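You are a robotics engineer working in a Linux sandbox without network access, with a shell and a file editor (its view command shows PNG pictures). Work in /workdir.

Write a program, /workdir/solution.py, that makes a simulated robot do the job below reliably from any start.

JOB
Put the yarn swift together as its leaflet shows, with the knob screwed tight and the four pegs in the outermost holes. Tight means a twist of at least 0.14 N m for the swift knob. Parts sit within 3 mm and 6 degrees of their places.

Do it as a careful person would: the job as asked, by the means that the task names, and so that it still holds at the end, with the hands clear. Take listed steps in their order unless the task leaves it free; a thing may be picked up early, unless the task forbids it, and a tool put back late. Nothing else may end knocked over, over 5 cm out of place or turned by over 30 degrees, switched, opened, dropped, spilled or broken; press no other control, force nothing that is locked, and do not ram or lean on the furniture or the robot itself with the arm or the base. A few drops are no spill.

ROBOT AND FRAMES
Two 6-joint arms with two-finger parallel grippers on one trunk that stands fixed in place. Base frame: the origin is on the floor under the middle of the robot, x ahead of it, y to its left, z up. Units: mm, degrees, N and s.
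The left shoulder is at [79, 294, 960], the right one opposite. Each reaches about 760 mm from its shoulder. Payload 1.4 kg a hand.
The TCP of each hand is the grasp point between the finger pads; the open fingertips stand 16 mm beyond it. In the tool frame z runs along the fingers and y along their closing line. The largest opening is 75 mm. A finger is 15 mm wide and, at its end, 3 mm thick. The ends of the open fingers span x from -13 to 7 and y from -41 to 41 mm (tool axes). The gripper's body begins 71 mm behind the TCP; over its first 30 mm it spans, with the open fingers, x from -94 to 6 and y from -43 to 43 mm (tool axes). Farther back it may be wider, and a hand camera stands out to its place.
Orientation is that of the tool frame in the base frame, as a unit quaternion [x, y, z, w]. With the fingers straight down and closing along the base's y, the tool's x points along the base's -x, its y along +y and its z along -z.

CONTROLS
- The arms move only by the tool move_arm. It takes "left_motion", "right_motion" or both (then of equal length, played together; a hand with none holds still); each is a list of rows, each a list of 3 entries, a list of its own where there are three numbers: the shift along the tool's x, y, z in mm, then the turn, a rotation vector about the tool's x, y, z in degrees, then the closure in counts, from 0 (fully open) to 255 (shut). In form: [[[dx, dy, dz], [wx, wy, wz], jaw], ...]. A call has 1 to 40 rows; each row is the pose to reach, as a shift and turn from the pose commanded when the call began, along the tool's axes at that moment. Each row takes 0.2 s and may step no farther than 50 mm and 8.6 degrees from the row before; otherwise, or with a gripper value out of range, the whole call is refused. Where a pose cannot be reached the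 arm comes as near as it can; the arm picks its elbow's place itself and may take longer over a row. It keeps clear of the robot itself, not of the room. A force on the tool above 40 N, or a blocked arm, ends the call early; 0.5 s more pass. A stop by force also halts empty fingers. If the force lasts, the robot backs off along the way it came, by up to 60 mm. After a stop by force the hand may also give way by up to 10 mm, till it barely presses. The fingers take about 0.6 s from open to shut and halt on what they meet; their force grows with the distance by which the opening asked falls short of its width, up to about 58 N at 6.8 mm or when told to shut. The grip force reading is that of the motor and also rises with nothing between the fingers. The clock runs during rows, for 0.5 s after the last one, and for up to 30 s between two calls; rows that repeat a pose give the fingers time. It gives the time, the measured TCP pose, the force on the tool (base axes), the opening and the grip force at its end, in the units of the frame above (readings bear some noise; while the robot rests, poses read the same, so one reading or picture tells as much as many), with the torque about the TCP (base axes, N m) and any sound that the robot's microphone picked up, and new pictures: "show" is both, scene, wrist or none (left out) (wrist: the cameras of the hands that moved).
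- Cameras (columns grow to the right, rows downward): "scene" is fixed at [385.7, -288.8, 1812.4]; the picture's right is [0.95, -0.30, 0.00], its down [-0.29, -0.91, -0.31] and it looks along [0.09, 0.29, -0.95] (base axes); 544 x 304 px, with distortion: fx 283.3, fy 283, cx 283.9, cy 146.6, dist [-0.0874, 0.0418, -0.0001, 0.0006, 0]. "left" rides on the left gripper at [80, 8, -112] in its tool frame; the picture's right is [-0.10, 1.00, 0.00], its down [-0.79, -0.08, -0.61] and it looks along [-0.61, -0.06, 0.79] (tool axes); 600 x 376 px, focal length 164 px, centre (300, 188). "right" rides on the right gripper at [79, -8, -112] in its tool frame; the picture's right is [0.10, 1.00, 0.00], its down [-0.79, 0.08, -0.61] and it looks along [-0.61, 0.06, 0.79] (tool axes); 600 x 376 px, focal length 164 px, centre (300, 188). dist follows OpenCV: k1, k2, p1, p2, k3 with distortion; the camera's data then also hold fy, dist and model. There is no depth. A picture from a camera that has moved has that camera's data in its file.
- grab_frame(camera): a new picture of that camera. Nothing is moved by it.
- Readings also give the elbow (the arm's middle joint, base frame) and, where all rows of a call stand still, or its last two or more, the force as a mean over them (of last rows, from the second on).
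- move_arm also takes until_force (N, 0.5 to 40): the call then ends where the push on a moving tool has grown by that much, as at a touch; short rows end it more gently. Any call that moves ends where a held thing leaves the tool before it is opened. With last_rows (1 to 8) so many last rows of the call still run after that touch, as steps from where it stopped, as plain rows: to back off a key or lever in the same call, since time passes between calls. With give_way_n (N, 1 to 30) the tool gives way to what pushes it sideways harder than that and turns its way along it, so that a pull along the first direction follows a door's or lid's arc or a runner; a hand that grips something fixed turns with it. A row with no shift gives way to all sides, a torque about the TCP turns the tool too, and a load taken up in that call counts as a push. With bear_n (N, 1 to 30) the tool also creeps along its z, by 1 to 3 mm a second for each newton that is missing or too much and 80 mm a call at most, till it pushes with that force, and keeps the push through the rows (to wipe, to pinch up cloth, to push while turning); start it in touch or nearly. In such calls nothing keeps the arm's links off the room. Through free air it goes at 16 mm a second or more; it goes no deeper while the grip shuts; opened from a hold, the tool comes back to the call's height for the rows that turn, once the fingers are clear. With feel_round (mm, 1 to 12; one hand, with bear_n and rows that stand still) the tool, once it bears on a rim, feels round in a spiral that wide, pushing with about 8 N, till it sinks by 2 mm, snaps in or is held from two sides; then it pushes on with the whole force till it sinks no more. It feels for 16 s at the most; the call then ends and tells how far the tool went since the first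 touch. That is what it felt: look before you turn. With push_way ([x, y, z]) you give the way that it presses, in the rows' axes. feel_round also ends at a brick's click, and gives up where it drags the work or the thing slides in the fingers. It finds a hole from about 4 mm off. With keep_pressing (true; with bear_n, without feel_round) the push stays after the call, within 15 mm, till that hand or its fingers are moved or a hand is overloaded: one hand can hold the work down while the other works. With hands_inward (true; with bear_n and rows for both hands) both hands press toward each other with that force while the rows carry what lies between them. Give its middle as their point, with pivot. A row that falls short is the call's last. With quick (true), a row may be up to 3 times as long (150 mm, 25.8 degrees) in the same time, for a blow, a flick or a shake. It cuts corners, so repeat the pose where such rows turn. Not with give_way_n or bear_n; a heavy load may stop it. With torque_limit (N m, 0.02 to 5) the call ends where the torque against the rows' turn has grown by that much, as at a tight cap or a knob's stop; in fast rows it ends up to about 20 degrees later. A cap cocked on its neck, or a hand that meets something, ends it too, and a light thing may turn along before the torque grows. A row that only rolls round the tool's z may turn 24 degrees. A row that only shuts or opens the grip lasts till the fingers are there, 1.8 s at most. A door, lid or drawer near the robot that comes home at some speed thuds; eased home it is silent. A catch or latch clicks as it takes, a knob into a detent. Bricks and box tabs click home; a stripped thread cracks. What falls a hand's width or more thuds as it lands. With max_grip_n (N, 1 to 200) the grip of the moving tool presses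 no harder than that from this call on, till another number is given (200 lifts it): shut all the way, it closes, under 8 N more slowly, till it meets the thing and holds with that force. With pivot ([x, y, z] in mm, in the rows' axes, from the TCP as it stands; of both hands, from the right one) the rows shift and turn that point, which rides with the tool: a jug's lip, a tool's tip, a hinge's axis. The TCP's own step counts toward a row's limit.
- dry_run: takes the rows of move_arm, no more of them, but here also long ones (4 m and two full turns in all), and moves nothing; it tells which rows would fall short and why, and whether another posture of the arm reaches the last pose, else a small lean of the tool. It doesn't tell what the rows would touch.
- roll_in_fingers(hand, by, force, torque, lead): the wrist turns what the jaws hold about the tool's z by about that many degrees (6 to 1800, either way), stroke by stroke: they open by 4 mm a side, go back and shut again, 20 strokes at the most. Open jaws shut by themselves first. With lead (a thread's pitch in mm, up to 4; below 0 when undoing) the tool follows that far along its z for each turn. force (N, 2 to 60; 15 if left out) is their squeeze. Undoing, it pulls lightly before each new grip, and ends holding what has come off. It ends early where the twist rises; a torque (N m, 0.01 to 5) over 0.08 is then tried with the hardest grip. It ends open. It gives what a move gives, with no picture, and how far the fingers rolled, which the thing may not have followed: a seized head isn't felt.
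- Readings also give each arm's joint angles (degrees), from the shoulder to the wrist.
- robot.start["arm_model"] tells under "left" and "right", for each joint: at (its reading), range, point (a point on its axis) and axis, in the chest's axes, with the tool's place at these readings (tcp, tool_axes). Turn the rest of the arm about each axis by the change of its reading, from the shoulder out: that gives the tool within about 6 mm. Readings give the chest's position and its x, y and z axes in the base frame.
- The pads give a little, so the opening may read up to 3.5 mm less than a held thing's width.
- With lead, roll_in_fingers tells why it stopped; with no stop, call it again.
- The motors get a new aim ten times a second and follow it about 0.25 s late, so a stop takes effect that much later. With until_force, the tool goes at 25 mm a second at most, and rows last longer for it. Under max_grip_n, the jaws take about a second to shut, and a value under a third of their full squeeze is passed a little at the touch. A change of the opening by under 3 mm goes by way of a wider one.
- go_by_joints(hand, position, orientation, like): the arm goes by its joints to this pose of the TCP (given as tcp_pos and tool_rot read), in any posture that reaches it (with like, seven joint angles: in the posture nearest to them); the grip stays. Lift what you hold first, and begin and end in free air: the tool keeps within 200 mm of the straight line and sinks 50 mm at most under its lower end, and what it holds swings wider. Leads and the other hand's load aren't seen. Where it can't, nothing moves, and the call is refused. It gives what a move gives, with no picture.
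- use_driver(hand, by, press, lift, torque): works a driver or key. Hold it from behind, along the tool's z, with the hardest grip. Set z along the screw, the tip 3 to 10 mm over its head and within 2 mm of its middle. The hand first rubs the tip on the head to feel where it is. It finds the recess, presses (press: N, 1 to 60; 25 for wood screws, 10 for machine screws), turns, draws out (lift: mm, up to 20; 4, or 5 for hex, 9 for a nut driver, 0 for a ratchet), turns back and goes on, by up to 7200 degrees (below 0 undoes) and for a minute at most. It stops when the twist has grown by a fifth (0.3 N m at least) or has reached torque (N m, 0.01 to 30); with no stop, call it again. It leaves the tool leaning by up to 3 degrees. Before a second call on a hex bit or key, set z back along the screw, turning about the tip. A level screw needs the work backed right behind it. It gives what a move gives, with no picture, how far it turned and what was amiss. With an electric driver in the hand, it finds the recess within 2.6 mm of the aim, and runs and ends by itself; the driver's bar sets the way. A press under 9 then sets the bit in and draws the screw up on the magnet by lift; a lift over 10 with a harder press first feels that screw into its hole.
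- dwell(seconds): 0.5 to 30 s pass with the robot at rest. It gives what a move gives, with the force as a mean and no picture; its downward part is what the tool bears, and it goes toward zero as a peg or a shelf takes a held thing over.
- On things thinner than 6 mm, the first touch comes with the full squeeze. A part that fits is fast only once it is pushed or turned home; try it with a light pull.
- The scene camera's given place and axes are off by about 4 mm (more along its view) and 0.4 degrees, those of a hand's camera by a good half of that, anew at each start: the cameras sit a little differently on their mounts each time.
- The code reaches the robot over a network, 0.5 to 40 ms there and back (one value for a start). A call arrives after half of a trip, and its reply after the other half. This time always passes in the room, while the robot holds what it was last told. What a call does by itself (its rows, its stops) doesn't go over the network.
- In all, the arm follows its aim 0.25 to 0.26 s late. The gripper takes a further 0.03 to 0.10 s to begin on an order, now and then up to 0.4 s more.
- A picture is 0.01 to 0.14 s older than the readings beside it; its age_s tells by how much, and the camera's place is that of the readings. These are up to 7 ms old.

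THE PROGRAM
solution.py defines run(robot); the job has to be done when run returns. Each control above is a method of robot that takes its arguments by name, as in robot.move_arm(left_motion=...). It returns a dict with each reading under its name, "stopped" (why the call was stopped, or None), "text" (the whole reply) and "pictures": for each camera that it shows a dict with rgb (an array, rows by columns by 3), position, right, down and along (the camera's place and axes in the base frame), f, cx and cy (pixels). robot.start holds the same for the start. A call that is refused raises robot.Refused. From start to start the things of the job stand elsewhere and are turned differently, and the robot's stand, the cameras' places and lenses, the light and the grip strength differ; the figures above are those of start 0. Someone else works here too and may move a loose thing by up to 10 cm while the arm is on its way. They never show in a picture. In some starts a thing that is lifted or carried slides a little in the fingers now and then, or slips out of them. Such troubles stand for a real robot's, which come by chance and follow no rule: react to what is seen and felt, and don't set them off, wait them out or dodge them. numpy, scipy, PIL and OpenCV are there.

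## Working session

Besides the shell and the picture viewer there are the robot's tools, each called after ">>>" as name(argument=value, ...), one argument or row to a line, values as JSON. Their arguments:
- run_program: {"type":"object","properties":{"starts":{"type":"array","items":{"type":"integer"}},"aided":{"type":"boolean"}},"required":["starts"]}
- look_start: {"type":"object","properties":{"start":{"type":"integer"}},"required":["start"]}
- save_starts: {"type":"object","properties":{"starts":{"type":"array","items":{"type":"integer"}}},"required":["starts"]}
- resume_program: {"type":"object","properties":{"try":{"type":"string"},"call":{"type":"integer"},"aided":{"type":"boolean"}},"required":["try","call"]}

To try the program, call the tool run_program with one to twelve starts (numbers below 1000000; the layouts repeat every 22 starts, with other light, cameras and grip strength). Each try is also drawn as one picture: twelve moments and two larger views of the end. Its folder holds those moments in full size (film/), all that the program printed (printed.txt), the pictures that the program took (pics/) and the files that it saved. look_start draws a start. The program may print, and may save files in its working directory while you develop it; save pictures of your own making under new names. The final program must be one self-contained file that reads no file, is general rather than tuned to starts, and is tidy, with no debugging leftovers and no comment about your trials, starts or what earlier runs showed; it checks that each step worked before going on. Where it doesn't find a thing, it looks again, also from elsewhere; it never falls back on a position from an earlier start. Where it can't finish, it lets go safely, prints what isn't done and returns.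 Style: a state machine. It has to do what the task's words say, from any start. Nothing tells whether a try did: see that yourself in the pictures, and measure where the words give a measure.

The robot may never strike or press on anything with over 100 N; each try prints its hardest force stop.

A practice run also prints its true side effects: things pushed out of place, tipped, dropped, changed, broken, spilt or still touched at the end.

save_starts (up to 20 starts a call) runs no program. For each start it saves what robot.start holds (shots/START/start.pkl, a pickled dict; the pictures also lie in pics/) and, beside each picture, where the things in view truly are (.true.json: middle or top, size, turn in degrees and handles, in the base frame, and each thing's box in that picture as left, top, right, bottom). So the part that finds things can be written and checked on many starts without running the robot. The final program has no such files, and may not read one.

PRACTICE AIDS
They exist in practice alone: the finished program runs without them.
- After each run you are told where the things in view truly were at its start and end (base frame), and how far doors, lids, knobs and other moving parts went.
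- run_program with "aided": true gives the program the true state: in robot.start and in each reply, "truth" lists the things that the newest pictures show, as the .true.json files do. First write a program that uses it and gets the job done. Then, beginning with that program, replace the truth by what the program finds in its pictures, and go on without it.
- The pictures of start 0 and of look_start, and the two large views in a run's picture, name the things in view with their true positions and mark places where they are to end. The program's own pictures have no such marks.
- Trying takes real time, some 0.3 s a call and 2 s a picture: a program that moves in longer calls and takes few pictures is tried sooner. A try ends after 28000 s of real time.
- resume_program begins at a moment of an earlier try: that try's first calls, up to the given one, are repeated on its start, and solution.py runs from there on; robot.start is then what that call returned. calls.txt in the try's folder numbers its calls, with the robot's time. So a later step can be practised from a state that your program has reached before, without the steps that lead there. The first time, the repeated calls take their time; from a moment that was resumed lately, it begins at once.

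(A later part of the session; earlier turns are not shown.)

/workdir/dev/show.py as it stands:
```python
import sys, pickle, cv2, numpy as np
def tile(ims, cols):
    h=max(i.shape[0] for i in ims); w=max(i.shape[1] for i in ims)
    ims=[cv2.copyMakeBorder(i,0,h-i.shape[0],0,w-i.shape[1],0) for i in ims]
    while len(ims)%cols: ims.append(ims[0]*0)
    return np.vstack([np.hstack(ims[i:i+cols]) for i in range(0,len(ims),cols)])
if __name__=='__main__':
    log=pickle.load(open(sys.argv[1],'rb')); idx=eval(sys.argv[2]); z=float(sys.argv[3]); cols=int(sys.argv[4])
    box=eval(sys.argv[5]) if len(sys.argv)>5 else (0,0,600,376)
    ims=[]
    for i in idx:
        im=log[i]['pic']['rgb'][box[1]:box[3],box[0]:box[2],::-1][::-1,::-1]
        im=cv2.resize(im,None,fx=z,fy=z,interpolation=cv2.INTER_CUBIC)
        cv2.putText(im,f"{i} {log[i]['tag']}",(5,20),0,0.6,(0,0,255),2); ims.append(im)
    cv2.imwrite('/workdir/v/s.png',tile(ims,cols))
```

```bash
cd /workdir; cat src/50_bench.py src/70_skills.py
```

```text
# ------------------------------------------------------------------------- the bench and its map

ON_PLANE = np.array([1., 1., 0., 0., 0., .4])
FREE = np.array([1., 1., 1., 1., 1., 1.])
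FINGER_ROOM = 16.


def grasps(kind):
    """Tool poses in a part's frame that pinch it, and how awkward each is."""
    shape, headings = SHAPES[kind], np.arange(0, 360, 15)
    if shape.boxes:
        offsets = np.array([20, 34, 46, 62, 80, 100])[:4 if shape.length < 300 else None]
        rolls = (0,) if shape.length < 300 else np.arange(-21, 22, 3)
        offset, heading, pitch, roll = grid(np.r_[-offsets, offsets], (0, 180), np.arange(-10, 41, 10), rolls).T
        cost = (abs(offset) / 45) ** 2 + (roll / 6) ** 2
    else:
        pitches = np.arange(10, 66, 5) if kind == 'peg' else np.arange(-24, 49, 6)
        offset, heading, pitch, roll = grid((0,), headings, pitches, (0,)).T
        cost = np.zeros(len(offset))
    R = spin(X, roll) @ aim(heading, pitch)
    place = np.outer(offset, X) - R @ (.5, 0, 2 if kind == 'peg' else 9)
    if kind == 'peg':
        place[:, 2] += 88
    else:
        tips = np.vstack(on_both_fingers(FINGER[:6], shape.width + FINGER_ROOM))
        place[:, 2] = 2. - (R @ tips.T)[:, 2].min(1)
    return pose(R, place), cost + ((pitch - (35 if kind == 'peg' else 22)) / 18) ** 2


class Plan:
    """Which hand takes a part, how, and to which seat."""

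    def __init__(self, hand, part, grasp, seat, cost):
        self.hand, self.part, self.grasp, self.seat, self.cost = hand, part, grasp, seat, cost


class Bench:
    """Both hands and what is known of the things before them."""

    def __init__(self, robot):
        self.robot = robot
        self.hands = [Hand(robot, side) for side in ('left', 'right')]
        self.things, self.picture = {}, None

    def look(self, hand, *sought, again=False):
        """Take a picture and correct the hand and the things by it; `sought` ones may be far off."""
        if not again:
            self.picture = hand.picture()
        view, things = hand.view(self.picture), list(self.things.values())
        still = [thing for thing in things if hand.node not in thing.lineage()]
        for thing in things:
            if thing.kind != 'board' and thing.parent is None:
                thing.doubt(ON_PLANE * .15)
        if np.trace(hand.node.cov[3:, 3:]) > .6:
            align(view, things, hand.node)
        for thing in sought:
            align(view, things, thing)
        fit = Fit([view], things)
        if fit.match(*still) < .4:
            fit.drop()
            return None
        fit.keep()
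        hand.learn()
        return fit

    def gaps(self, points, spare=()):
        """How far points are from the table and, less a margin, from the things on it."""
        gaps = points[..., 2] - TABLE_TOP
        for thing in self.things.values():
            if thing not in spare and not any(hand.load is thing for hand in self.hands):
                margin = 0 if thing.kind == 'board' else 2.5
                gaps = np.minimum(gaps, thing.shape.distance(apply(inv(thing.world()), points)) - margin)
        return gaps

    def clearance(self, tools, width, spare=(), load=None):
        """How far the gripper, with a load in it, stays from everything else at these poses."""
        balls = gripper_balls(width)
        if load:
            hull = apply(load.T, load.shape.hull())
            balls = np.vstack([balls, np.c_[hull, np.zeros(len(hull))]])
        return (self.gaps(apply(tools, balls[:, :3]), spare) - balls[:, 3]).min(-1)

    def plan(self, part, seats, lift, extra=0., hands=None):
        """The easiest way to take a part to one of the seats, coming from `lift` mm above it."""
        def strain(hand, tools, height):
            room = np.minimum(hand.calibration.inverse(tools)[1], hand.calibration.inverse(above(tools, height))[1] + 1)
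            return np.where(room > 4, 14 / np.maximum(room, 4), np.inf)

        holds, awkward = grasps(part.kind)
        opening, best = part.shape.width + FINGER_ROOM, None
        for hand in hands or self.hands:
            picks = part.world() @ holds
            cost = awkward + strain(hand, picks, 22)
            usable = np.flatnonzero(cost < np.inf)
            usable = usable[np.argsort(cost[usable])][:400]
            if len(usable):
                gap = self.clearance(picks[usable], opening, [part])
                usable = usable[gap > 1][:120]
            if len(usable) == 0:
                continue
            total = cost[usable, None] + extra + strain(hand, seats @ holds[usable, None], lift)
            for flat in np.argsort(total, None)[:300]:
                i, k = np.unravel_index(flat, total.shape)
                if total[i, k] >= (best.cost if best else np.inf):
                    break
                if self.clearance(above(seats[k] @ holds[usable[i]], 3), part.shape.width + 12, [part]) > 1:
                    best = Plan(hand, part, holds[usable[i]], k, total[i, k])
        return best

    @staticmethod
    def within_reach(hand, tools):
        """The poses, drawn toward the arm's foot as far as it takes to reach them."""
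        for _ in range(5):
            inward = unit((hand.kinematics.points[0] - tools[..., :3, 3]) * (1, 1, 0))
            tools = shift(inward * np.clip(4 - hand.calibration.inverse(tools)[1], 0, 40)[..., None]) @ tools
        return tools

    def climb(self, hand, start, height):
        """True joint angles on the way up from a pose."""
        return hand.calibration.inverse(self.within_reach(hand, above(start, height * np.r_[0, eased(height, 25)])))[0]

    def rise(self, hand, height):
        hand.follow(self.climb(hand, hand.T, height)[1:])

    def travel(self, hand, goal, width=None):
        """Go to a pose through free air, over the things in the way."""
        if hand.adrift:
            hand.anchor()
        top, best = max(hand.T[2, 3], goal[2, 3]), None
        for level in (0, top, top + 25, top + 50, top + 80, top + 120, top + 160):
            up, down = (self.climb(hand, T, max(level - T[2, 3], 0)) for T in (hand.T, goal))
            ends = hand.calibration.forward(np.array([up[-1], down[-1]]))
            length = max(norm(ends[1, :3, 3] - ends[0, :3, 3]), 5 * abs(down[-1] - up[-1]).max())
            probes = up[-1] + np.outer(np.linspace(0, 1, int(length / 12) + 2), down[-1] - up[-1])
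            gap = self.clearance(hand.calibration.forward(probes), max(hand.width, width or 0), load=hand.load).min()
            if best is None or gap > best[0]:
                across = up[-1] + np.outer(eased(length, 36), down[-1] - up[-1])
                best = gap, np.vstack([up[1:] if level > hand.T[2, 3] else up[:0], across,
                                       down[-2::-1] if level > goal[2, 3] else down[:0]])
            if gap > 15:
                break
        if best[0] < 3:
            raise Trouble(f'there is no free way for the {hand.side} hand')
        hand.follow(best[1], None if width is None else jaw_for(width))


# --------------------------------------------------------------------------------------- skills

Z_TURN = np.array([0., 0., 0., 0., 0., 1.])
SLIDE = np.array([3., .3, 3., 1., 4., 1.])


class Lost(Trouble):
    """A part is not where it was thought to be."""

    def __init__(self, part):
        super().__init__(f'the {part.kind} is not where it was')
        self.part = part


class Worker(Bench):
    """What the hands can do with the parts."""

    def park(self, hand):
        side = 1 if hand.side == 'left' else -1
        rest = pose(aim(0, 12), (290, side * 430, 960))
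        if norm(hand.T[:3, 3] - rest[:3, 3]) > 40:
            self.travel(hand, rest)

    def make_room(self, hand):
        for other in self.hands:
            if other is not hand:
                self.park(other)

    def sight(self, hand, part, doubt, axes=None):
        """Look at a part that should be in view; if it doesn't match, search near by."""
        before = part.T, part.cov
        fit = self.look(hand)
        if fit and fit.match(part) > .7:
            return fit
        part.T, part.cov = before
        part.doubt(doubt, axes)
        fit = self.look(hand, part, again=True)
        if fit and fit.match(part) > .5:
            return fit
        raise Lost(part)

    def pick(self, plan):
        hand, part = plan.hand, plan.part
        first, clear = part.world(), part.shape.height - plan.grasp[2, 3] + 24

        def grasp(height=0.):
            return self.within_reach(hand, above(part.world() @ plan.grasp, height))

        self.make_room(hand)
        self.travel(hand, grasp(clear + 22), part.shape.width + FINGER_ROOM)
        for height in (clear, 0, 0, 0):
            self.sight(hand, part, ON_PLANE * 5)
            if norm(part.world()[:3, 3] - first[:3, 3]) > 6:
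                raise Trouble(f'the {part.kind} lies elsewhere')
            miss = hand.T[:3, 3] - grasp()[:3, 3]
            if norm(miss[:2]) < 2 and -2 < miss[2] < 1.2:
                break
            hand.line(grasp(height), 8)
        hand.grip(0, rows=6)
        if not -4 < hand.width - part.shape.width < 6:
            hand.grip(part.shape.width + FINGER_ROOM)
            self.rise(hand, clear)
            raise Lost(part)
        part.doubt(ON_PLANE * 1.5)
        self.sight(hand, part, FREE * 2)
        part.put(part.world(), hand.node, 0)
        part.doubt((.4, .3, .4, .5, 1, .4), hand.T)
        hand.load = part
        self.rise(hand, 25)

    def let_go(self, hand, parent=None):
        part = hand.load
        hand.grip(part.shape.width + 12)
        part.put(part.world(), parent, FREE * 1.5)
        hand.load = None
        self.rise(hand, part.shape.height + 34 - (hand.T[2, 3] - part.world()[2, 3]) + 10)

    def miss(self, hand, seat):
        """Where the held part is, seen from its seat."""
        return untwist(inv(seat()) @ hand.load.world())

    def lower_onto(self, hand, seat, mouth):
        """Bring the held part down on its seat; it meets bolt or hole `mouth` mm above that."""
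        part = hand.load

        def tool(height):
            return above(seat(), height) @ inv(part.T)

        self.travel(hand, self.within_reach(hand, tool(mouth + 22)))
        for height in (8, 4, 3, 3, 3):
            self.sight(hand, part, SLIDE, hand.T)
            miss = self.miss(hand, seat)
            if norm(miss[:2]) < 1.1 and miss[2] < mouth + 9:
                break
            hand.line(tool(mouth + height), 4)
        for height in (mouth - 12, 3):
            if height >= 3:
                hand.line(tool(height), 4)
                self.sight(hand, part, SLIDE, hand.T)
                miss = self.miss(hand, seat)
                if miss[2] > height + 5 or norm(miss[:2]) > 4:
                    raise Trouble(f'the {part.kind} sticks')
        hand.line(tool(-3), 3)
        self.sight(hand, part, SLIDE, hand.T)

    def pull(self, part):
        """Hook the shut fingers behind a bar that lies too far off, and draw it nearer."""
        T, best = part.world(), None
        inward = T[:3, 1] * -np.sign(T[0, 1])
        hull = apply(T, part.shape.hull() * (1, 1, .5) + Z * 9)
        way = next((d for d in range(10, 85, 5) if self.gaps(hull + inward * (d + 5), [part]).min() < 5), 85)
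        if way < 20:
            raise Trouble(f'there is no room to draw the {part.kind} nearer')
        offset, heading, pitch, roll = grid(range(-60, 61, 20), range(-30, 31, 15), range(30, 56, 5), (-90, 0, 90)).T
        R = aim(bearing(-inward) + heading, pitch) @ spin(Z, roll)
        behind = part.shape.width / 2 + 5 + 15 * np.tan(np.radians(pitch + 8))
        starts = pose(R, T[:3, 3] + np.outer(offset, T[:3, 0]) - np.outer(behind, inward) + Z * 3.5 - R @ (2, 0, 16))
        for hand in self.hands:
            room = np.minimum(hand.calibration.inverse(starts)[1], hand.calibration.inverse(above(starts, 22))[1])
            cost = np.where(room > 4, 14 / np.maximum(room, 4) + (offset / 25) ** 2 + pitch / 12, np.inf)
            for i in np.argsort(cost):
                if cost[i] >= (best[0] if best else np.inf):
                    break
                path = shift(np.outer(np.linspace(0, way + 8, 6), inward)) @ starts[i]
                if self.clearance(above(path, 3), 0, [part]).min() > 2 and self.clearance(starts[i], 0) > -2.5:
                    best = cost[i], hand, starts[i]
        if best is None:
            raise Trouble(f'the {part.kind} is out of reach')
        _, hand, start = best
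        self.make_room(hand)
        self.travel(hand, self.within_reach(hand, above(start, 40)), 0)
        for height in (20, 0, 0, 0):
            self.sight(hand, part, ON_PLANE * 5)
            if norm(part.world()[:3, 3] - T[:3, 3]) > 6:
                raise Trouble(f'the {part.kind} lies elsewhere')
            if hand.T[2, 3] < start[2, 3] + 1.5:
                break
            hand.line(above(start, height), 8)
        for gone, dip in ((way / 3, 1), (way + 4, 4)):
            hand.line(shift(inward * gone - Z * dip) @ start, 6)
            part.put(shift(inward * (gone - 4)) @ T, None, (4, 8, 0, 0, 0, 3))
            self.look(hand, part)
        hand.line(shift(inward * (way - 6) + Z * 25) @ start)
        self.sight(hand, part, (6, 20, 0, 0, 0, 5))

    def turn_arms(self, angle):
        """Straddle a spoke with the fingers and lead it round the bolt."""
        lower, best = self.things['lower'], None
        turning = [thing for thing in self.things.values() if lower in thing.lineage()]
        spokes = [0, 180] + [90, 270] * (self.things['upper'] in turning)
        spoke, radius, heading, pitch = grid(spokes, (80, 110, 140), (0, 180), range(-10, 41, 10)).T
        R = aim(heading, pitch)
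        holds = pose(spin(Z, spoke)) @ pose(R, np.outer(radius, X) + Z * 6 - R @ (2, 0, 16))
        for share in (1, 2, 3, 4):
            arc = lower.world() @ pose(spin(Z, np.linspace(0, angle / share, 7)))[:, None] @ holds
            for hand in self.hands:
                room = np.minimum(hand.calibration.inverse(arc)[1].min(0),
                                  hand.calibration.inverse(above(arc[[0, -1]], 25))[1].min(0))
                cost = np.where(room > 6, 40 / np.maximum(room, 6) + abs(pitch - 15) / 30 - radius / 100, np.inf)
                for i in np.argsort(cost):
                    if cost[i] >= (best[0] if best else np.inf):
                        break
                    if self.clearance(arc[0, i], 46) > 1 and self.clearance(arc[:, i], 46, turning).min() > 4:
                        best = cost[i], hand, holds[i]
            if best:
                break
        else:
            raise Trouble('no hand can turn the arms')
        _, hand, hold = best
        self.make_room(hand)
        self.travel(hand, self.within_reach(hand, above(lower.world() @ hold, 40)), 46)
        for height in (18, 0):
            self.sight(hand, lower, Z_TURN * 4)
            hand.line(above(lower.world() @ hold, height), 8)
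        hand.grip(33)
        arc = lower.world() @ pose(spin(Z, angle / share * eased(abs(angle / share), 5)))
        hand.follow(hand.calibration.inverse(arc @ hold)[0])
        lower.T = lower.T @ pose(spin(Z, angle / share))
        lower.doubt(Z_TURN * 2)
        self.things['base'].doubt(ON_PLANE * 2)
        hand.grip(42)
        self.rise(hand, 35)
        self.sight(hand, lower, Z_TURN * 8)
```

```bash
cd /workdir; cat dev/mk dev/head.py dev/log.py dev/x1.py dev/x3.py dev/x4.py
```

```text
#!/bin/bash
cd /workdir; cat src/*.py "$@" > solution.py
# ---- development harness (never part of the final file)
import pickle, json, os, io, sys, time
np.set_printoptions(linewidth=220, suppress=True, precision=2)
_G = globals()
class _P(pickle.Pickler):
    def persistent_id(self, o):
        if isinstance(o, type) and _G.get(o.__name__) is o and o.__module__ == _G['Node'].__module__: return ('cls', o.__name__)
        if isinstance(o, Rec): return ('robot',)
    def reducer_override(self, o):
        t = type(o)
        if _G.get(t.__name__) is t and t.__module__ == _G['Node'].__module__ and not isinstance(o, (Rec, BaseException)):
            return object.__new__, (t,), o.__dict__
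        return NotImplemented
class _U(pickle.Unpickler):
    def persistent_load(self, p):
        return _G[p[1]] if p[0] == 'cls' else self.robot
def save_state(obj, name):
    with open(name, 'wb') as f: _P(f).dump(obj)
def load_state(name, robot):
    u = _U(open(name, 'rb')); u.robot = robot; return u.load()
def _pack(r):
    r = dict(r)
    r['pictures'] = {k: dict(p, rgb=cv2.imencode('.png', p['rgb'])[1]) for k, p in (r.get('pictures') or {}).items()}
    return r
def _unpack(r):
    r = dict(r)
    r['pictures'] = {k: dict(p, rgb=cv2.imdecode(p['rgb'], 1)) for k, p in r['pictures'].items()}
    return r
class Rec:
    "records all replies; counts calls"
    def __init__(self, robot, n=0):
        self.r, self.start, self.Refused, self.n, self.last = robot, robot.start, robot.Refused, n, robot.start
        self.f = open('replies.pkl', 'wb'); pickle.dump((n, 'start', {}, _pack(robot.start)), self.f); self.truth = {}; self.spent = {}
    def __getattr__(self, name):
        def call(**kw):
            t0 = time.time(); r = getattr(self.r, name)(**kw); self.n += 1; self.last = r; self.spent[name] = self.spent.get(name, 0) + time.time() - t0
            pickle.dump((self.n, name, kw, _pack(r)), self.f); self.f.flush()
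            for t in r.get('truth') or []: self.truth[t['name']] = t
            if r.get('stopped'): print('  STOP', self.n, r['text'][:300])
            return r
        return call
def read_replies(path):
    out = []
    with open(path, 'rb') as f:
        try:
            while True: out.append(pickle.load(f))
        except EOFError: return out
class Replay(Rec):
    class Refused(Exception): pass
    def __init__(self, path, n=0):
        self.log = {x[0]: x for x in read_replies(path)}; self.n = max(n, min(self.log)); self.start = self.last = _unpack(self.log[self.n][3]); self.truth = {}
    def __getattr__(self, name):
        def call(**kw):
            self.n += 1
            if self.n not in self.log or self.log[self.n][1] != name: raise SystemExit(f'replay ends at {self.n} {name}')
            self.last = _unpack(self.log[self.n][3])
            for t in self.last.get('truth') or []: self.truth[t['name']] = t
            return self.last
        return call
def overlay(view, things, z=2):
    im = view.rgb.copy(); im[view.hidden > 0] *= .8
    im = cv2.resize(im.astype(np.uint8)[:, :, ::-1], None, fx=z, fy=z, interpolation=cv2.INTER_CUBIC)
    e = view.edges(things)
    if len(e['uv']):
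        off, sc = view.measure(e, 2); good = ((abs(off) < 1) & (sc > .25)).any(1)
        for p, g in zip(e['uv'], good):
            cv2.circle(im, tuple(np.round(((p + .5) * z - .5) * 16).astype(int)), 9, (0, 255, 0) if g else (0, 0, 255), -1, cv2.LINE_AA, 4)
    return im
OVERLAY = [None]
_drop, _keep = Fit.drop, Fit.keep
def _draw(self):
    if OVERLAY[0] is not None and not isinstance(self.views[0], FingerView):
        os.makedirs(OVERLAY[0][1], exist_ok=True)
        cv2.imwrite(f'{OVERLAY[0][1]}/{OVERLAY[0][0].n:04d}.jpg', overlay(self.views[-1], self.things)[::-1, ::-1], [1, 92])
def _keep2(self):
    _draw(self); _keep(self)
Fit.keep = _keep2
def true_things(s):
    T = {}
    for ss in (s % 22, s % 22 + 22):
        for c in ('scene', 'left', 'right'):
            p = f'/workdir/shots/{ss}/pics/000_{c}.true.json'
            if os.path.exists(p):
                for t in json.load(open(p))['things']: T.setdefault((t['name'], round(t['centre'][0]) if t['name'] == 'swift arm' else 0), t)
    return T
def things_from_truth(s):
    T = true_things(s)
    lo = min((t for t in T.values() if t['name'] == 'swift arm'), key=lambda t: t['centre'][0])
    c = np.array(lo['centre']) + [-65, -30, -9]; th = {}
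    B = th['board'] = Node(pose(spin(Z, -90), c), None, 0, 'board')
    th['rack'] = Node(shift((-255, -50, 0)), B, 0, 'rack')
    th['base'] = Node(pose(spin(Z, -45), c + [-50, 0, 0]), None, ON_PLANE, 'base')
    th['lower'] = Node(pose(spin(Z, -90), c + [65, 30, 0]), None, ON_PLANE, 'lower')
    th['upper'] = Node(pose(spin(Z, -90), c + [126, -30, 0]), None, ON_PLANE, 'upper')
    for i in range(4): th[f'peg{i}'] = Node(shift((-180 - 50 * i, -50, 4)), B, (.3, .3, 0, 1, 1, 0), 'peg')
    for t in T.values():
        n = t['name'].split()[-1]
        if n in ('foot', 'spacer', 'washer', 'knob'):
            th[n] = Node(pose(spin(Z, t['yaw']), (*t['centre'][:2], t['centre'][2] - SHAPES[n].height / 2)), None, ON_PLANE if not t['tilt'] else (2, 2, 2, 15, 15, 1), n)
    return th
def start_number():
    return int(os.getcwd().split('start')[-1])
def tw(T): return untwist(T).round(2)
def _wrap_look():
    old = Bench.look
    def look(self, hand, *sought, **kw):
        f = old(self, hand, *sought, **kw); fr = sys._getframe(1); part = hand.load
        if fr.f_code.co_name == 'sight': part = fr.f_locals['part']; fr = fr.f_back
        part = part or (sought[0] if sought else None)
        o = f"{self.robot.n:4d} {hand.side[0]} {fr.f_code.co_name:10s} " + ('FAIL' if f is None else f'{f.match(*f.things):.2f}') + f" tcp{hand.T[:3,3].round(1)} F{hand.force} w{hand.width}"
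        if part is not None and f is not None and part in f.things:
            W = part.world(); c = apply(W, Z * part.shape.height / 2)
            o += f" {part.kind} {f.match(part):.2f}/{f.shown(part):.0f} {c.round(1)} y{bearing(W[:3,0]):.1f} t{lean(W):.1f}"
            ts = [t for t in self.robot.last.get('truth') or [] if t['name'].split()[-1] in (part.kind, 'arm' if part.kind in ('lower', 'upper') else '')]
            if ts:
                t = min(ts, key=lambda t: norm(t['centre'] - c)); o += f" TRUE d{(c - t['centre']).round(1)} y{t['yaw']:.0f} t{t['tilt']}"
        if 'seat' in fr.f_locals and hand.load and callable(fr.f_locals['seat']): o += f" miss{self.miss(hand, fr.f_locals['seat']).round(1)}"
        print(o); return f
    Bench.look = look
_wrap_look()
def desc(p):
    if p is None: return 'NONE'
    G=p.grasp; return f"{p.part.kind} {p.hand.side[0]} c{p.cost:4.1f} off{G[0,3]:4.0f} pitch{np.degrees(np.arcsin(-G[2,0])):3.0f} roll{np.degrees(np.arcsin(G[2,1])):3.0f} seat{p.seat:2d}"
def resume(robot, path):
    n = int(path.split('_')[-1].split('.')[0]); robot = Rec(robot, n); OVERLAY[0] = (robot, 'ov')
    return robot, load_state(path, robot)
def grasp_of(offset, heading, pitch, low=2.5, roll=0.):
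    R = aim(heading, pitch, roll)
    at = R @ (.5, 0, 9)
    z = low - min((R @ FINGERTIP)[2], (R @ (-2, 0, 16))[2])
    return pose(R, (offset - at[0], -at[1], z))
def rep(b, h, tag, goal=None, *sought):
    f = b.look(h, *sought)
    print(f'{b.robot.n:4d} {tag:10s}', 'FAIL' if f is None else f'{f.match(*f.things):.2f}', '' if goal is None else f'err {tw(inv(upright(goal()))@upright(goal())@ shift((0,0,0)) )[:0]} {(h.T[:3,3]-goal()[:3,3])} {np.array(Rotation.from_matrix(h.T[:3,:3]@goal()[:3,:3].T).as_rotvec(degrees=True))}', 'F', h.force, f'w {h.width}', '' if not h.load or f is None else f'held {f.match(h.load):.2f}/{f.shown(h.load):.0f} {h.load.world()[:3,3]} lean {lean(h.load.world()):.1f}')
    return f
def run(robot):
    robot = Rec(robot); OVERLAY[0] = (robot, 'ov')
    b = Bench(robot); L, R = b.hands; b.things = th = things_from_truth(start_number())
    cy = th['board'].T[1, 3]
    for h, sg in ((L, 1), (R, -1)):
        pics = [robot.start['pictures'][h.side]]
        T = pose(aim(-sg * 30, 10), (400, cy * .5 + sg * 300, 980))
        q = h.calibration.inverse(T)[0]; h.follow(h.true_q + np.outer(eased(5 * abs(q - h.true_q).max(), 30), q - h.true_q))
        pics.append(h.picture()); print(h.side, h.measure_mount(pics), tw(inv(twist(MOUNTS[h.side])) @ h.mount.T))
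        rep(b, h, 'survey', lambda: T)
        T = pose(aim(-sg * 55, 25), (440, cy * .5 + sg * 200, 940))
        b.travel(h, T); rep(b, h, 'survey', lambda: T)
        T = pose(aim(0, 15), (330, sg * 400, 960))
        b.travel(h, T); rep(b, h, 'park', lambda: T)
    foot, base = th['foot'], th['base']
    G = grasp_of(-42, 0, 20); goal = lambda z=0: above(foot.world() @ G, z)
    b.travel(R, goal(50), 60); rep(b, R, 'over', lambda: goal(50), foot)
    R.line(goal(24)); rep(b, R, 'near', lambda: goal(24))
    R.line(goal(), 6); rep(b, R, 'down', goal)
    R.grip(0, rows=6); foot.doubt(ON_PLANE * 3); rep(b, R, 'shut', goal, foot); print(foot.world()[:3, 3], robot.truth.get('cross foot'))
    foot.put(foot.world(), R.node, (.5, .3, .5, .5, 1, .3)); R.load = foot; G0 = foot.T.copy()
    R.line(above(R.T, 30)); rep(b, R, 'lifted'); print(tw(inv(G0) @ foot.T), robot.truth.get('cross foot'))
    goal = lambda z: above(base.world() @ pose(spin(Z, 90)), z) @ inv(foot.T)
    b.travel(R, goal(BOLT_TIP - 10 + 30)); rep(b, R, 'hover', lambda: goal(102)); print(tw(inv(G0) @ foot.T), robot.truth.get('cross foot'))
    save_state(b, f'state_{robot.n}.pkl')
    for z in (88, 81, 76, 68, 58, 40, 20, 12, 4, -3):
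        R.line(goal(z), 4); base.doubt(ON_PLANE * .5); foot.doubt(FREE * .2); rep(b, R, f'z{z}', lambda: goal(z)); print('      ', tw(inv(base.world() @ pose(spin(Z, 90))) @ foot.world()), base.T[:3, 3], robot.truth.get('cross foot', {}).get('centre'))
    R.grip(55); foot.put(foot.world(), None, FREE); R.load = None
    R.line(above(R.T, 40)); rep(b, R, 'left', None, foot); print(tw(inv(base.world() @ pose(spin(Z, 90))) @ foot.world()))
    save_state(b, f'state_{robot.n}.pkl')
def fit_part(b, name, parent, z, ys, mouth, keep=False):
    th = b.things; base = th[parent]; part = th[name]
    seats = pose(spin(Z, np.array(ys, float)), Z * z)
    for k in range(3):
        p = b.plan(part, base.world() @ seats, mouth + 8); print(desc(p))
        try:
            b.pick(p); break
        except Trouble as e: print('trouble', e)
    b.lower_onto(p.hand, lambda: base.world() @ seats[p.seat], mouth)
    if not keep:
        b.let_go(p.hand, base); b.sight(p.hand, part, FREE * 3); print('seated', tw(inv(seats[p.seat]) @ part.T))
        part.T = seats[p.seat]; part.cov = np.diag([.1, .1, .1, 0, 0, 0])
    save(b)
    return p.hand
def save(b):
    save_state(b, f'state_{b.robot.n}.pkl'); print('SAVED', b.robot.n, b.robot.spent)
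def run(robot):
    robot, b = resume(robot, '/workdir/runs/012_start0/state_112.pkl')
    th = b.things; L, R = b.hands
    b.pull(th['upper']); save(b)
    fit_part(b, 'upper', 'lower', 0, (90, 270), 40)
    fit_part(b, 'washer', 'base', 60, np.arange(0, 360, 15), 22)
    b.turn_arms(30); save(b)
    fit_part(b, 'knob', 'base', 81, np.arange(0, 360, 15), 2, True)
```

```bash
cd /workdir; cat runs/014_start0/printed.txt | cut -c1-230; ls v | head -50; cat dev/ov.py dev/rp.py dev/fake.py dev/t13.py; cat shots/0/pics/000_scene.true.json | head -c 3000
```

```text
 114 l pull       0.92 tcp[673.5  -1.4 806.9] F[ 1.1 -1.3  0.8] w0.0 upper 0.99/101 [647.9  -6.9 758. ] y-89.9 t0.0 TRUE d[-0.1  0.1  0. ] y-90 t180
 116 l pull       0.90 tcp[675.2  -1.7 783.8] F[-4.9  2.7  1. ] w0.0 upper 0.94/91 [647.9  -6.9 758. ] y-89.9 t0.0 TRUE d[-0.1  0.1  0. ] y-90 t180
 118 l pull       0.91 tcp[675.4  -1.  764.7] F[ 0.5 -0.4  1. ] w0.0 upper 0.90/71 [648.   -6.7 758. ] y-89.9 t0.0 TRUE d[0.  0.3 0. ] y-90 t180
 120 l pull       0.90 tcp[662.1   0.4 768.3] F[ 3.9  0.  -0.4] w0.0 upper 0.94/74 [640.4  -6.4 758. ] y-89.8 t0.0 TRUE d[-0.6 -0.4  0. ] y-90 t180
 122 l pull       0.87 tcp[623.5  -2.3 777.5] F[ 5.4 -0.4 -0.7] w0.0 upper 0.85/79 [614.   -7.5 758. ] y-89.4 t0.0 TRUE d[-0.  -0.5  0. ] y-90 t180
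 124 l pull       0.75 tcp[611.9  -3.2 784. ] F[ 0.3 -0.7 -1.8] w0.0 upper 0.94/87 [613.4  -7.2 758. ] y-89.4 t0.0 TRUE d[ 0.4 -0.2  0. ] y-90 t180
SAVED 124 {'move_arm': 44.35708737373352, 'grab_frame': 6.108869314193726}
upper l c 5.9 off -51 pitch 39 roll  9 seat 0
 127 l pick       0.87 tcp[608.4  46.1 797.2] F[ 9.5 -2.  -1.9] w45.2 upper 0.93/85 [613.   -7.4 758. ] y-89.4 t0.0 TRUE d[ 1.  -0.4  0. ] y-90 t180
 129 l pick       0.83 tcp[613.9  44.1 793.5] F[ 5.7 -2.5 -0.7] w45.2 upper 0.92/83 [612.9  -7.5 758. ] y-89.4 t0.0 TRUE d[ 0.9 -0.5  0. ] y-90 t180
 131 l pick       0.84 tcp[611.7  45.4 770.7] F[ 3.4 -0.7  0. ] w45.2 upper 0.87/83 [612.8  -7.3 758. ] y-89.5 t0.0 TRUE d[ 0.8 -0.3  0. ] y-90 t180
 133 l pick       0.83 tcp[611.4  44.8 771. ] F[-0.1  1.5  3.7] w30.4 upper 0.81/73 [613.2  -8.2 758. ] y-89.7 t0.0 TRUE d[ 0.2 -1.2  0. ] y-90 t179
 137 l lower_onto 0.89 tcp[419.8   3.9 872.7] F[ 0.1  0.  -0.3] w30.0 upper 0.79/62 [470.4  19.1 859. ] y15.0 t0.6 TRUE d[1.4 0.1 1. ] y15 t176 miss[-2.1 -3.1 58.9  0.1  0.6  0.1]
 139 l lower_onto 0.89 tcp[417.9   6.3 860.2] F[ 1.  -1.6 -1.2] w30.0 upper 0.77/61 [468.5  21.6 846.5] y14.9 t0.5 TRUE d[0.5 0.6 0.5] y15 t176 miss[-3.3 -0.4 46.5  0.1  0.5 -0. ]
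 141 l lower_onto 0.89 tcp[420.    7.2 858.7] F[0.3 0.1 0.3] w30.0 upper 0.77/63 [470.9  22.5 845.7] y14.8 t0.3 TRUE d[0.9 0.5 0.7] y15 t176 miss[-0.7 -0.3 45.7  0.  -0.3 -0.1]
 143 l lower_onto 0.86 tcp[420.4   9.2 841.7] F[-1.  -0.6  0.2] w30.0 upper 0.78/65 [471.1  24.6 828.4] y14.8 t0.7 TRUE d[1.1 0.6 0.4] y15 t176 miss[-0.   1.7 28.3  0.7  0.1 -0.1]
 145 l lower_onto 0.74 tcp[422.    8.7 828.3] F[-1.7 -0.8  3.9] w29.6 upper 0.34/69 [472.9  24.2 815.6] y14.9 t0.8 TRUE d[ 0.9  1.2 -1.4] y14 t174 miss[ 1.6  0.8 15.6  0.4 -0.7 -0.1]
 145 l lower_onto 0.79 tcp[422.1   8.7 828.3] F[-1.7 -0.8  3.9] w29.6 upper 0.85/69 [473.2  23.6 816.9] y14.3 t2.4 TRUE d[ 1.2  0.6 -0.1] y14 t174 miss[ 1.9  0.2 16.9  0.4 -2.4 -0.9]
Traceback (most recent call last):
  File "solution.py", line 1270, in run
    fit_part(b, 'upper', 'lower', 0, (90, 270), 40)
    ~~~~~~~~^^^^^^^^^^^^^^^^^^^^^^^^^^^^^^^^^^^^^^^
  File "solution.py", line 1258, in fit_part
    b.lower_onto(p.hand, lambda: base.world() @ seats[p.seat], mouth)
    ~~~~~~~~~~~~^^^^^^^^^^^^^^^^^^^^^^^^^^^^^^^^^^^^^^^^^^^^^^^^^^^^^
  File "solution.py", line 1040, in lower_onto
    raise Trouble(f'the {part.kind} sticks')
<run_path>.Trouble: the upper sticks
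leaf1.png
leaf12.png
leaf16.png
ov0.png
ov1.png
s.png
s1.png
import sys,cv2,glob
sys.path.insert(0,'/workdir/dev')
from show import tile
d=sys.argv[1]; ns=eval(sys.argv[2]); cols=int(sys.argv[3]) if len(sys.argv)>3 else 2
box=eval(sys.argv[4]) if len(sys.argv)>4 else (200,180,1000,752); z=float(sys.argv[5]) if len(sys.argv)>5 else 1
d=glob.glob(f'/workdir/runs/{d}*/ov')[0] if not d.startswith('/') else d
ims=[]
for n in ns:
    im=cv2.imread(f'{d}/{n:04d}.jpg')
    if im is None: print('no',n); continue
    im=cv2.resize(im[box[1]:box[3],box[0]:box[2]],None,fx=z,fy=z,interpolation=cv2.INTER_AREA if z<1 else cv2.INTER_CUBIC); cv2.putText(im,str(n),(5,22),0,.7,(0,0,255),2); ims.append(im)
cv2.imwrite('/workdir/v/s.png',tile(ims,cols))
"usage: rp.py RUN [extra.py]  : replays solution.py on the recorded replies"
import sys, glob, os
d=glob.glob(f'/workdir/runs/{sys.argv[1]}*')[0]
os.makedirs('/tmp/rp/x_start'+d.split('start')[-1],exist_ok=True); os.chdir('/tmp/rp/x_start'+d.split('start')[-1])
exec(compile(open('/workdir/solution.py').read(),'/workdir/solution.py','exec'))
_R=Replay(d+'/replies.pkl'); _R.spent={}
def _init(self,robot,n=0): pass
Rec.__new__=lambda cls,*a: _R if cls is Rec else object.__new__(cls)
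Replay.__init__=_init
for f in sys.argv[2:]: exec(open('/workdir/'+f).read())
run(_R)
"kinematic dry test: perfect robot, no pictures"
CLOCK=[0]
class FakeFit:
    def __init__(s, things): s.things = things
    def match(s, *a): return 1.
    def shown(s, *a): return 50.
def _look(self, hand, *sought, again=False): self.robot.n += not again; return FakeFit(list(self.things.values()))
Bench.look = _look
def _send(self, commands, jaws, **o):
    bad = self.kinematics.inverse(self.kinematics.forward(np.array(commands)))[1].min()
    if bad < 0: print('   command out of reach', round(bad, 1), sys._getframe(2).f_code.co_name, sys._getframe(3).f_code.co_name)
    last = self.q; self.command = commands[-1]; self.q = getattr(self, '_goal', self.q); self.jaw = jaws[-1]
    self.width = float(np.interp(self.jaw, (0, 100, 150, 200, 255), (OPEN, 46, 31.2, 16, 0)))
    if self.jaw == 255:
        f = sys._getframe(2)
        while f and 'part' not in f.f_locals: f = f.f_back
        if self.load or f and f.f_code.co_name in ('pick', 'tighten'): self.width = (self.load or f.f_locals['part']).shape.width
    self.robot.n += 1; CLOCK[0] += .2 * len(commands) + .5; self.predict(0)
_lead = Hand.lead
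def lead(self, path):
    c = _lead(self, path); self._goal = self.calibration.reading(path[-1], c[-1] - self.calibration.reading(path[-1], 0 * path[-1])); return c
Hand.send, Hand.lead = _send, lead
exec(open('/workdir/solution.py').read())
class R0: pass
def desc(p):
    if p is None: return 'NONE'
    G=p.grasp; return f"{p.hand.side[0]} c{p.cost:4.1f} off{G[0,3]:4.0f} pitch{np.degrees(np.arcsin(-G[2,0])):3.0f} roll{np.degrees(np.arcsin(G[2,1])):3.0f} seat{p.seat:2d}"
yaws=np.arange(0,360,15.)
for s in range(22):
    r=R0(); r.start=pickle.load(open(f'shots/{s}/start.pkl','rb'))
    b=Bench(r); th=b.things=things_from_truth(s); base=th['base']; o=f'{s:2d} {base.T[:2,3]} '; t=time.time()
    for name,z,ys,lift in (('foot',0,np.array([90,270.]),88),('spacer',20,yaws,70),('lower',42,np.array([150,330.]),48),('upper',42,np.array([60,240.]),48),('washer',60,yaws,28),('knob',72,yaws,16)):
        if name not in th: continue
        if name=='upper': th[name].T=shift((-62,0,0))@th[name].T
        seats=base.world()@pose(spin(Z,ys),Z*z)
        p=b.plan(th[name],seats,lift)
        if name in('lower','upper') or p is None or p.cost>3: o+=f'| {name} {desc(p)} '
        th[name].put(seats[p.seat if p else 0],base,0)
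    print(o,f'{time.time()-t:.1f}s')
{"time_s": 0.0, "things": [{"name": "cross foot", "centre": [373.0, -214.0, 759.0], "size": [220.0, 36.0, 20.0], "yaw": 83.0, "tilt": 0, "foot_top_z": [749.0, 769.0], "box": [266, 187, 286, 250]}, {"name": "nylon spacer", "centre": [526.0, -386.0, 757.0], "size": [36.0, 34.0, 22.0], "yaw": -2.0, "tilt": 26, "foot_top_z": [739.0, 775.0], "box": [325, 245, 337, 258]}, {"name": "wooden washer", "centre": [543.0, -237.0, 755.0], "size": [28.0, 27.0, 12.0], "yaw": 76.0, "tilt": 0, "foot_top_z": [749.0, 761.0], "box": [317, 206, 326, 214]}, {"name": "swift arm", "centre": [587.0, 53.0, 758.0], "size": [440.0, 30.0, 18.0], "yaw": -90.0, "tilt": 0, "foot_top_z": [749.0, 767.0], "box": [287, 87, 330, 189]}, {"name": "swift arm", "centre": [648.0, -7.0, 758.0], "size": [440.0, 30.0, 18.0], "yaw": -90.0, "tilt": 180, "foot_top_z": [749.0, 767.0], "box": [306, 96, 351, 200]}, {"name": "skein peg", "centre": [472.0, 353.0, 816.0], "size": [18.0, 18.0, 126.0], "yaw": -90.0, "tilt": 0, "foot_top_z": [753.0, 879.0]}, {"name": "skein peg", "centre": [472.0, 303.0, 816.0], "size": [18.0, 18.0, 126.0], "yaw": -90.0, "tilt": 0, "foot_top_z": [753.0, 879.0], "box": [258, 74, 263, 91]}, {"name": "skein peg", "centre": [472.0, 253.0, 816.0], "size": [18.0, 18.0, 126.0], "yaw": -90.0, "tilt": 0, "foot_top_z": [753.0, 879.0], "box": [262, 84, 267, 100]}, {"name": "skein peg", "centre": [472.0, 203.0, 816.0], "size": [18.0, 18.0, 126.0], "yaw": -90.0, "tilt": 0, "foot_top_z": [753.0, 879.0], "box": [266, 95, 271, 111]}, {"name": "swift knob", "centre": [565.0, -291.0, 759.0], "size": [32.0, 32.0, 20.0], "yaw": -40.0, "tilt": 0, "foot_top_z": [749.0, 769.0], "box": [327, 218, 337, 226]}, {"name": "swift base", "centre": [472.0, 23.0, 790.0], "size": [220.0, 36.0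, 82.0], "yaw": -45.0, "tilt": 0, "foot_top_z": [749.0, 831.0], "box": [255, 133, 309, 168]}, {"name": "blue parts board", "centre": [522.0, 23.0, 754.0], "size": [800.0, 300.0, 29.0], "yaw": -90.0, "tilt": 0, "foot_top_z": [740.0, 769.0], "box": [239, 57, 367, 262]}]}
```

View /workdir/start0/pics/000_scene.png

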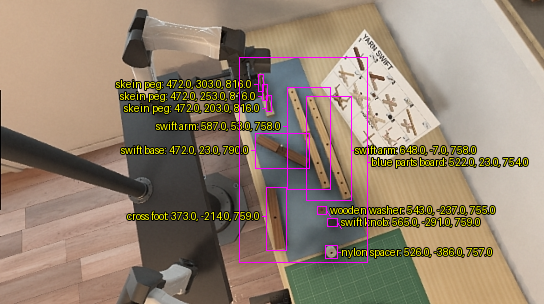

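View /workdir/v/leaf16.png

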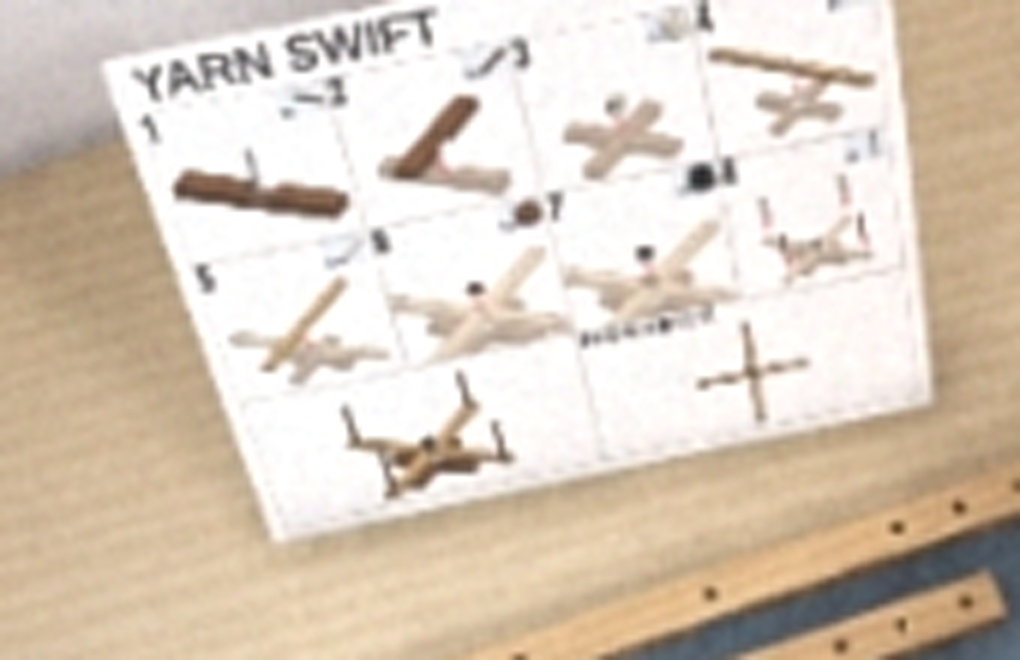

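```bash
cd /workdir; cat dev/t12.py; python -c "
import json,glob
for s in range(22):
    T={}
    for ss in (s,s+22):
      for c in ('scene','left','right'):
        try:
          for t in json.load(open(f'shots/{ss}/pics/000_{c}.true.json'))['things']: T.setdefault(t['name'],t)
        except Exception as e: pass
    b=T.get('blue parts board',{}).get('centre')
    print(s,b,' '.join(f\"{n.split()[-1]}{[int(x) for x in T[n]['centre']]}y{T[n]['yaw']:.0f}t{T[n]['tilt']}\" for n in ('cross foot','nylon spacer','wooden washer','swift knob') if n in T), [n for n in T if n not in ('cross foot','nylon spacer','wooden washer','swift knob','swift arm','skein peg','swift base','blue parts board')])
"
```

```text
exec(open('/workdir/solution.py').read())
from show import tile
ims=[]
for s in range(22):
    st=pickle.load(open(f'shots/{s}/start.pkl','rb')); p=st['pictures']['scene']
    v=View(p,Node(frame([p['right'],p['down'],p['along']],p['position'])))
    try: c=things_from_truth(s)['board'].T[:3,3]
    except Exception as e: print(s,e); continue
    g=grid(np.arange(450,-250,-2.5),np.arange(500,-700,-2.5)); P=np.c_[g+c[:2],np.full(len(g),740)]
    im=sample(v.rgb,v.project(P)[0].reshape(280,480,2)).clip(0,255).astype(np.uint8)[:,:,::-1].copy()
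    for x in (200,): cv2.line(im,(0,int((450-x)/2.5)),(480,int((450-x)/2.5)),(0,0,255))
    cv2.putText(im,str(s),(5,20),0,.7,(0,0,255),2); ims.append(cv2.resize(im,None,fx=.8,fy=.8,interpolation=cv2.INTER_AREA))
cv2.imwrite('v/s.png',tile(ims,4))
0 [522.0, 23.0, 754.0] foot[373, -214, 759]y83t0 spacer[526, -386, 757]y-2t26 washer[543, -237, 755]y76t0 knob[565, -291, 759]y-40t0 []
1 [522.0, -127.0, 754.0] foot[391, -382, 759]y-104t0 spacer[568, -408, 760]y27t0 washer[631, -457, 755]y-116t0 knob[536, -468, 759]y136t0 []
2 [572.0, -27.0, 754.0] foot[472, -297, 759]y-90t0 spacer[470, -486, 751]y75t0 washer[407, -216, 746]y119t0 knob[531, -154, 759]y151t0 []
3 [522.0, -127.0, 754.0] foot[458, -543, 757]y-151t6 spacer[355, -417, 755]y-82t17 washer[421, -265, 755]y82t0 knob[565, -433, 759]y-147t0 []
4 [522.0, -77.0, 754.0] foot[422, -347, 759]y-90t0 spacer[582, -388, 760]y-171t0 washer[495, -312, 755]y-18t0 knob[496, -246, 759]y152t0 []
5 [522.0, 23.0, 754.0] foot[482, -412, 757]y104t4 spacer[513, -235, 760]y-76t0 washer[575, -328, 755]y143t0 knob[497, -102, 759]y-70t0 []
6 [522.0, -27.0, 754.0] foot[422, -297, 759]y-90t0 spacer[342, -322, 751]y-86t0 washer[579, -330, 755]y89t0 knob[570, -384, 759]y-77t0 []
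7 [522.0, 23.0, 754.0] foot[462, -371, 758]y69t4 spacer[574, -412, 751]y-111t0 washer[367, -299, 753]y-62t43 knob[558, -296, 759]y-128t0 []
8 [522.0, 73.0, 754.0] foot[444, -266, 759]y-66t0 spacer[531, -93, 760]y86t0 washer[558, -292, 755]y-14t0 knob[579, -153, 759]y-6t0 []
9 [522.0, -77.0, 754.0] foot[362, -384, 757]y-83t13 spacer[459, -328, 760]y30t0 washer[350, -200, 746]y112t0 knob[535, -218, 759]y-65t0 []
10 [522.0, -77.0, 754.0] foot[422, -347, 759]y-90t0 spacer[557, -306, 760]y114t0 washer[347, -174, 746]y-112t0 knob[531, -415, 759]y11t0 []
11 [522.0, 73.0, 754.0] foot[448, -322, 759]y-55t1 spacer[577, -289, 760]y125t0 washer[579, -187, 755]y44t0 knob[637, -243, 759]y-115t0 []
12 [522.0, -77.0, 754.0] foot[422, -347, 759]y-90t0 spacer[486, -243, 760]y-90t0 washer[368, -399, 753]y-54t44 knob[576, -432, 759]y-112t0 []
13 None foot[403, -267, 759]y-95t0 spacer[627, -279, 760]y-108t0 washer[477, -353, 755]y-117t0 knob[591, -344, 759]y-149t0 []
14 [572.0, -27.0, 754.0] foot[532, -306, 759]y13t0 spacer[521, -225, 760]y-130t0 washer[548, -417, 755]y-84t0 knob[405, -198, 750]y160t0 []
15 None foot[483, -397, 759]y95t0 spacer[522, -179, 760]y97t0 washer[423, -149, 755]y-72t0 knob[638, -415, 759]y23t0 []
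16 None foot[422, -247, 759]y-90t0 spacer[585, -221, 760]y-85t0 washer[525, -123, 755]y-11t0 knob[623, -311, 759]y-87t0 []
17 [522.0, -77.0, 754.0] foot[476, -322, 759]y-111t0 spacer[355, -234, 755]y34t17 washer[715, -241, 746]y-66t0 knob[577, -431, 759]y43t0 []
18 None foot[448, -185, 759]y152t0 spacer[474, -60, 760]y98t0 washer[478, -332, 753]y27t47 knob[600, -174, 759]y82t0 []
19 [522.0, -77.0, 754.0] foot[510, -511, 755]y161t6 spacer[487, -413, 760]y62t0 washer[598, -384, 755]y112t0 knob[416, -310, 759]y94t0 []
20 [522.0, -27.0, 754.0] foot[416, -418, 758]y103t4 spacer[543, -437, 757]y169t23 washer[627, -352, 755]y-159t0 knob[374, -207, 759]y41t0 []
21 [522.0, 23.0, 754.0] foot[386, -209, 759]y-92t0 spacer[559, -256, 760]y-149t0 washer[600, -344, 755]y143t0 knob[481, -388, 755]y40t22 []
```

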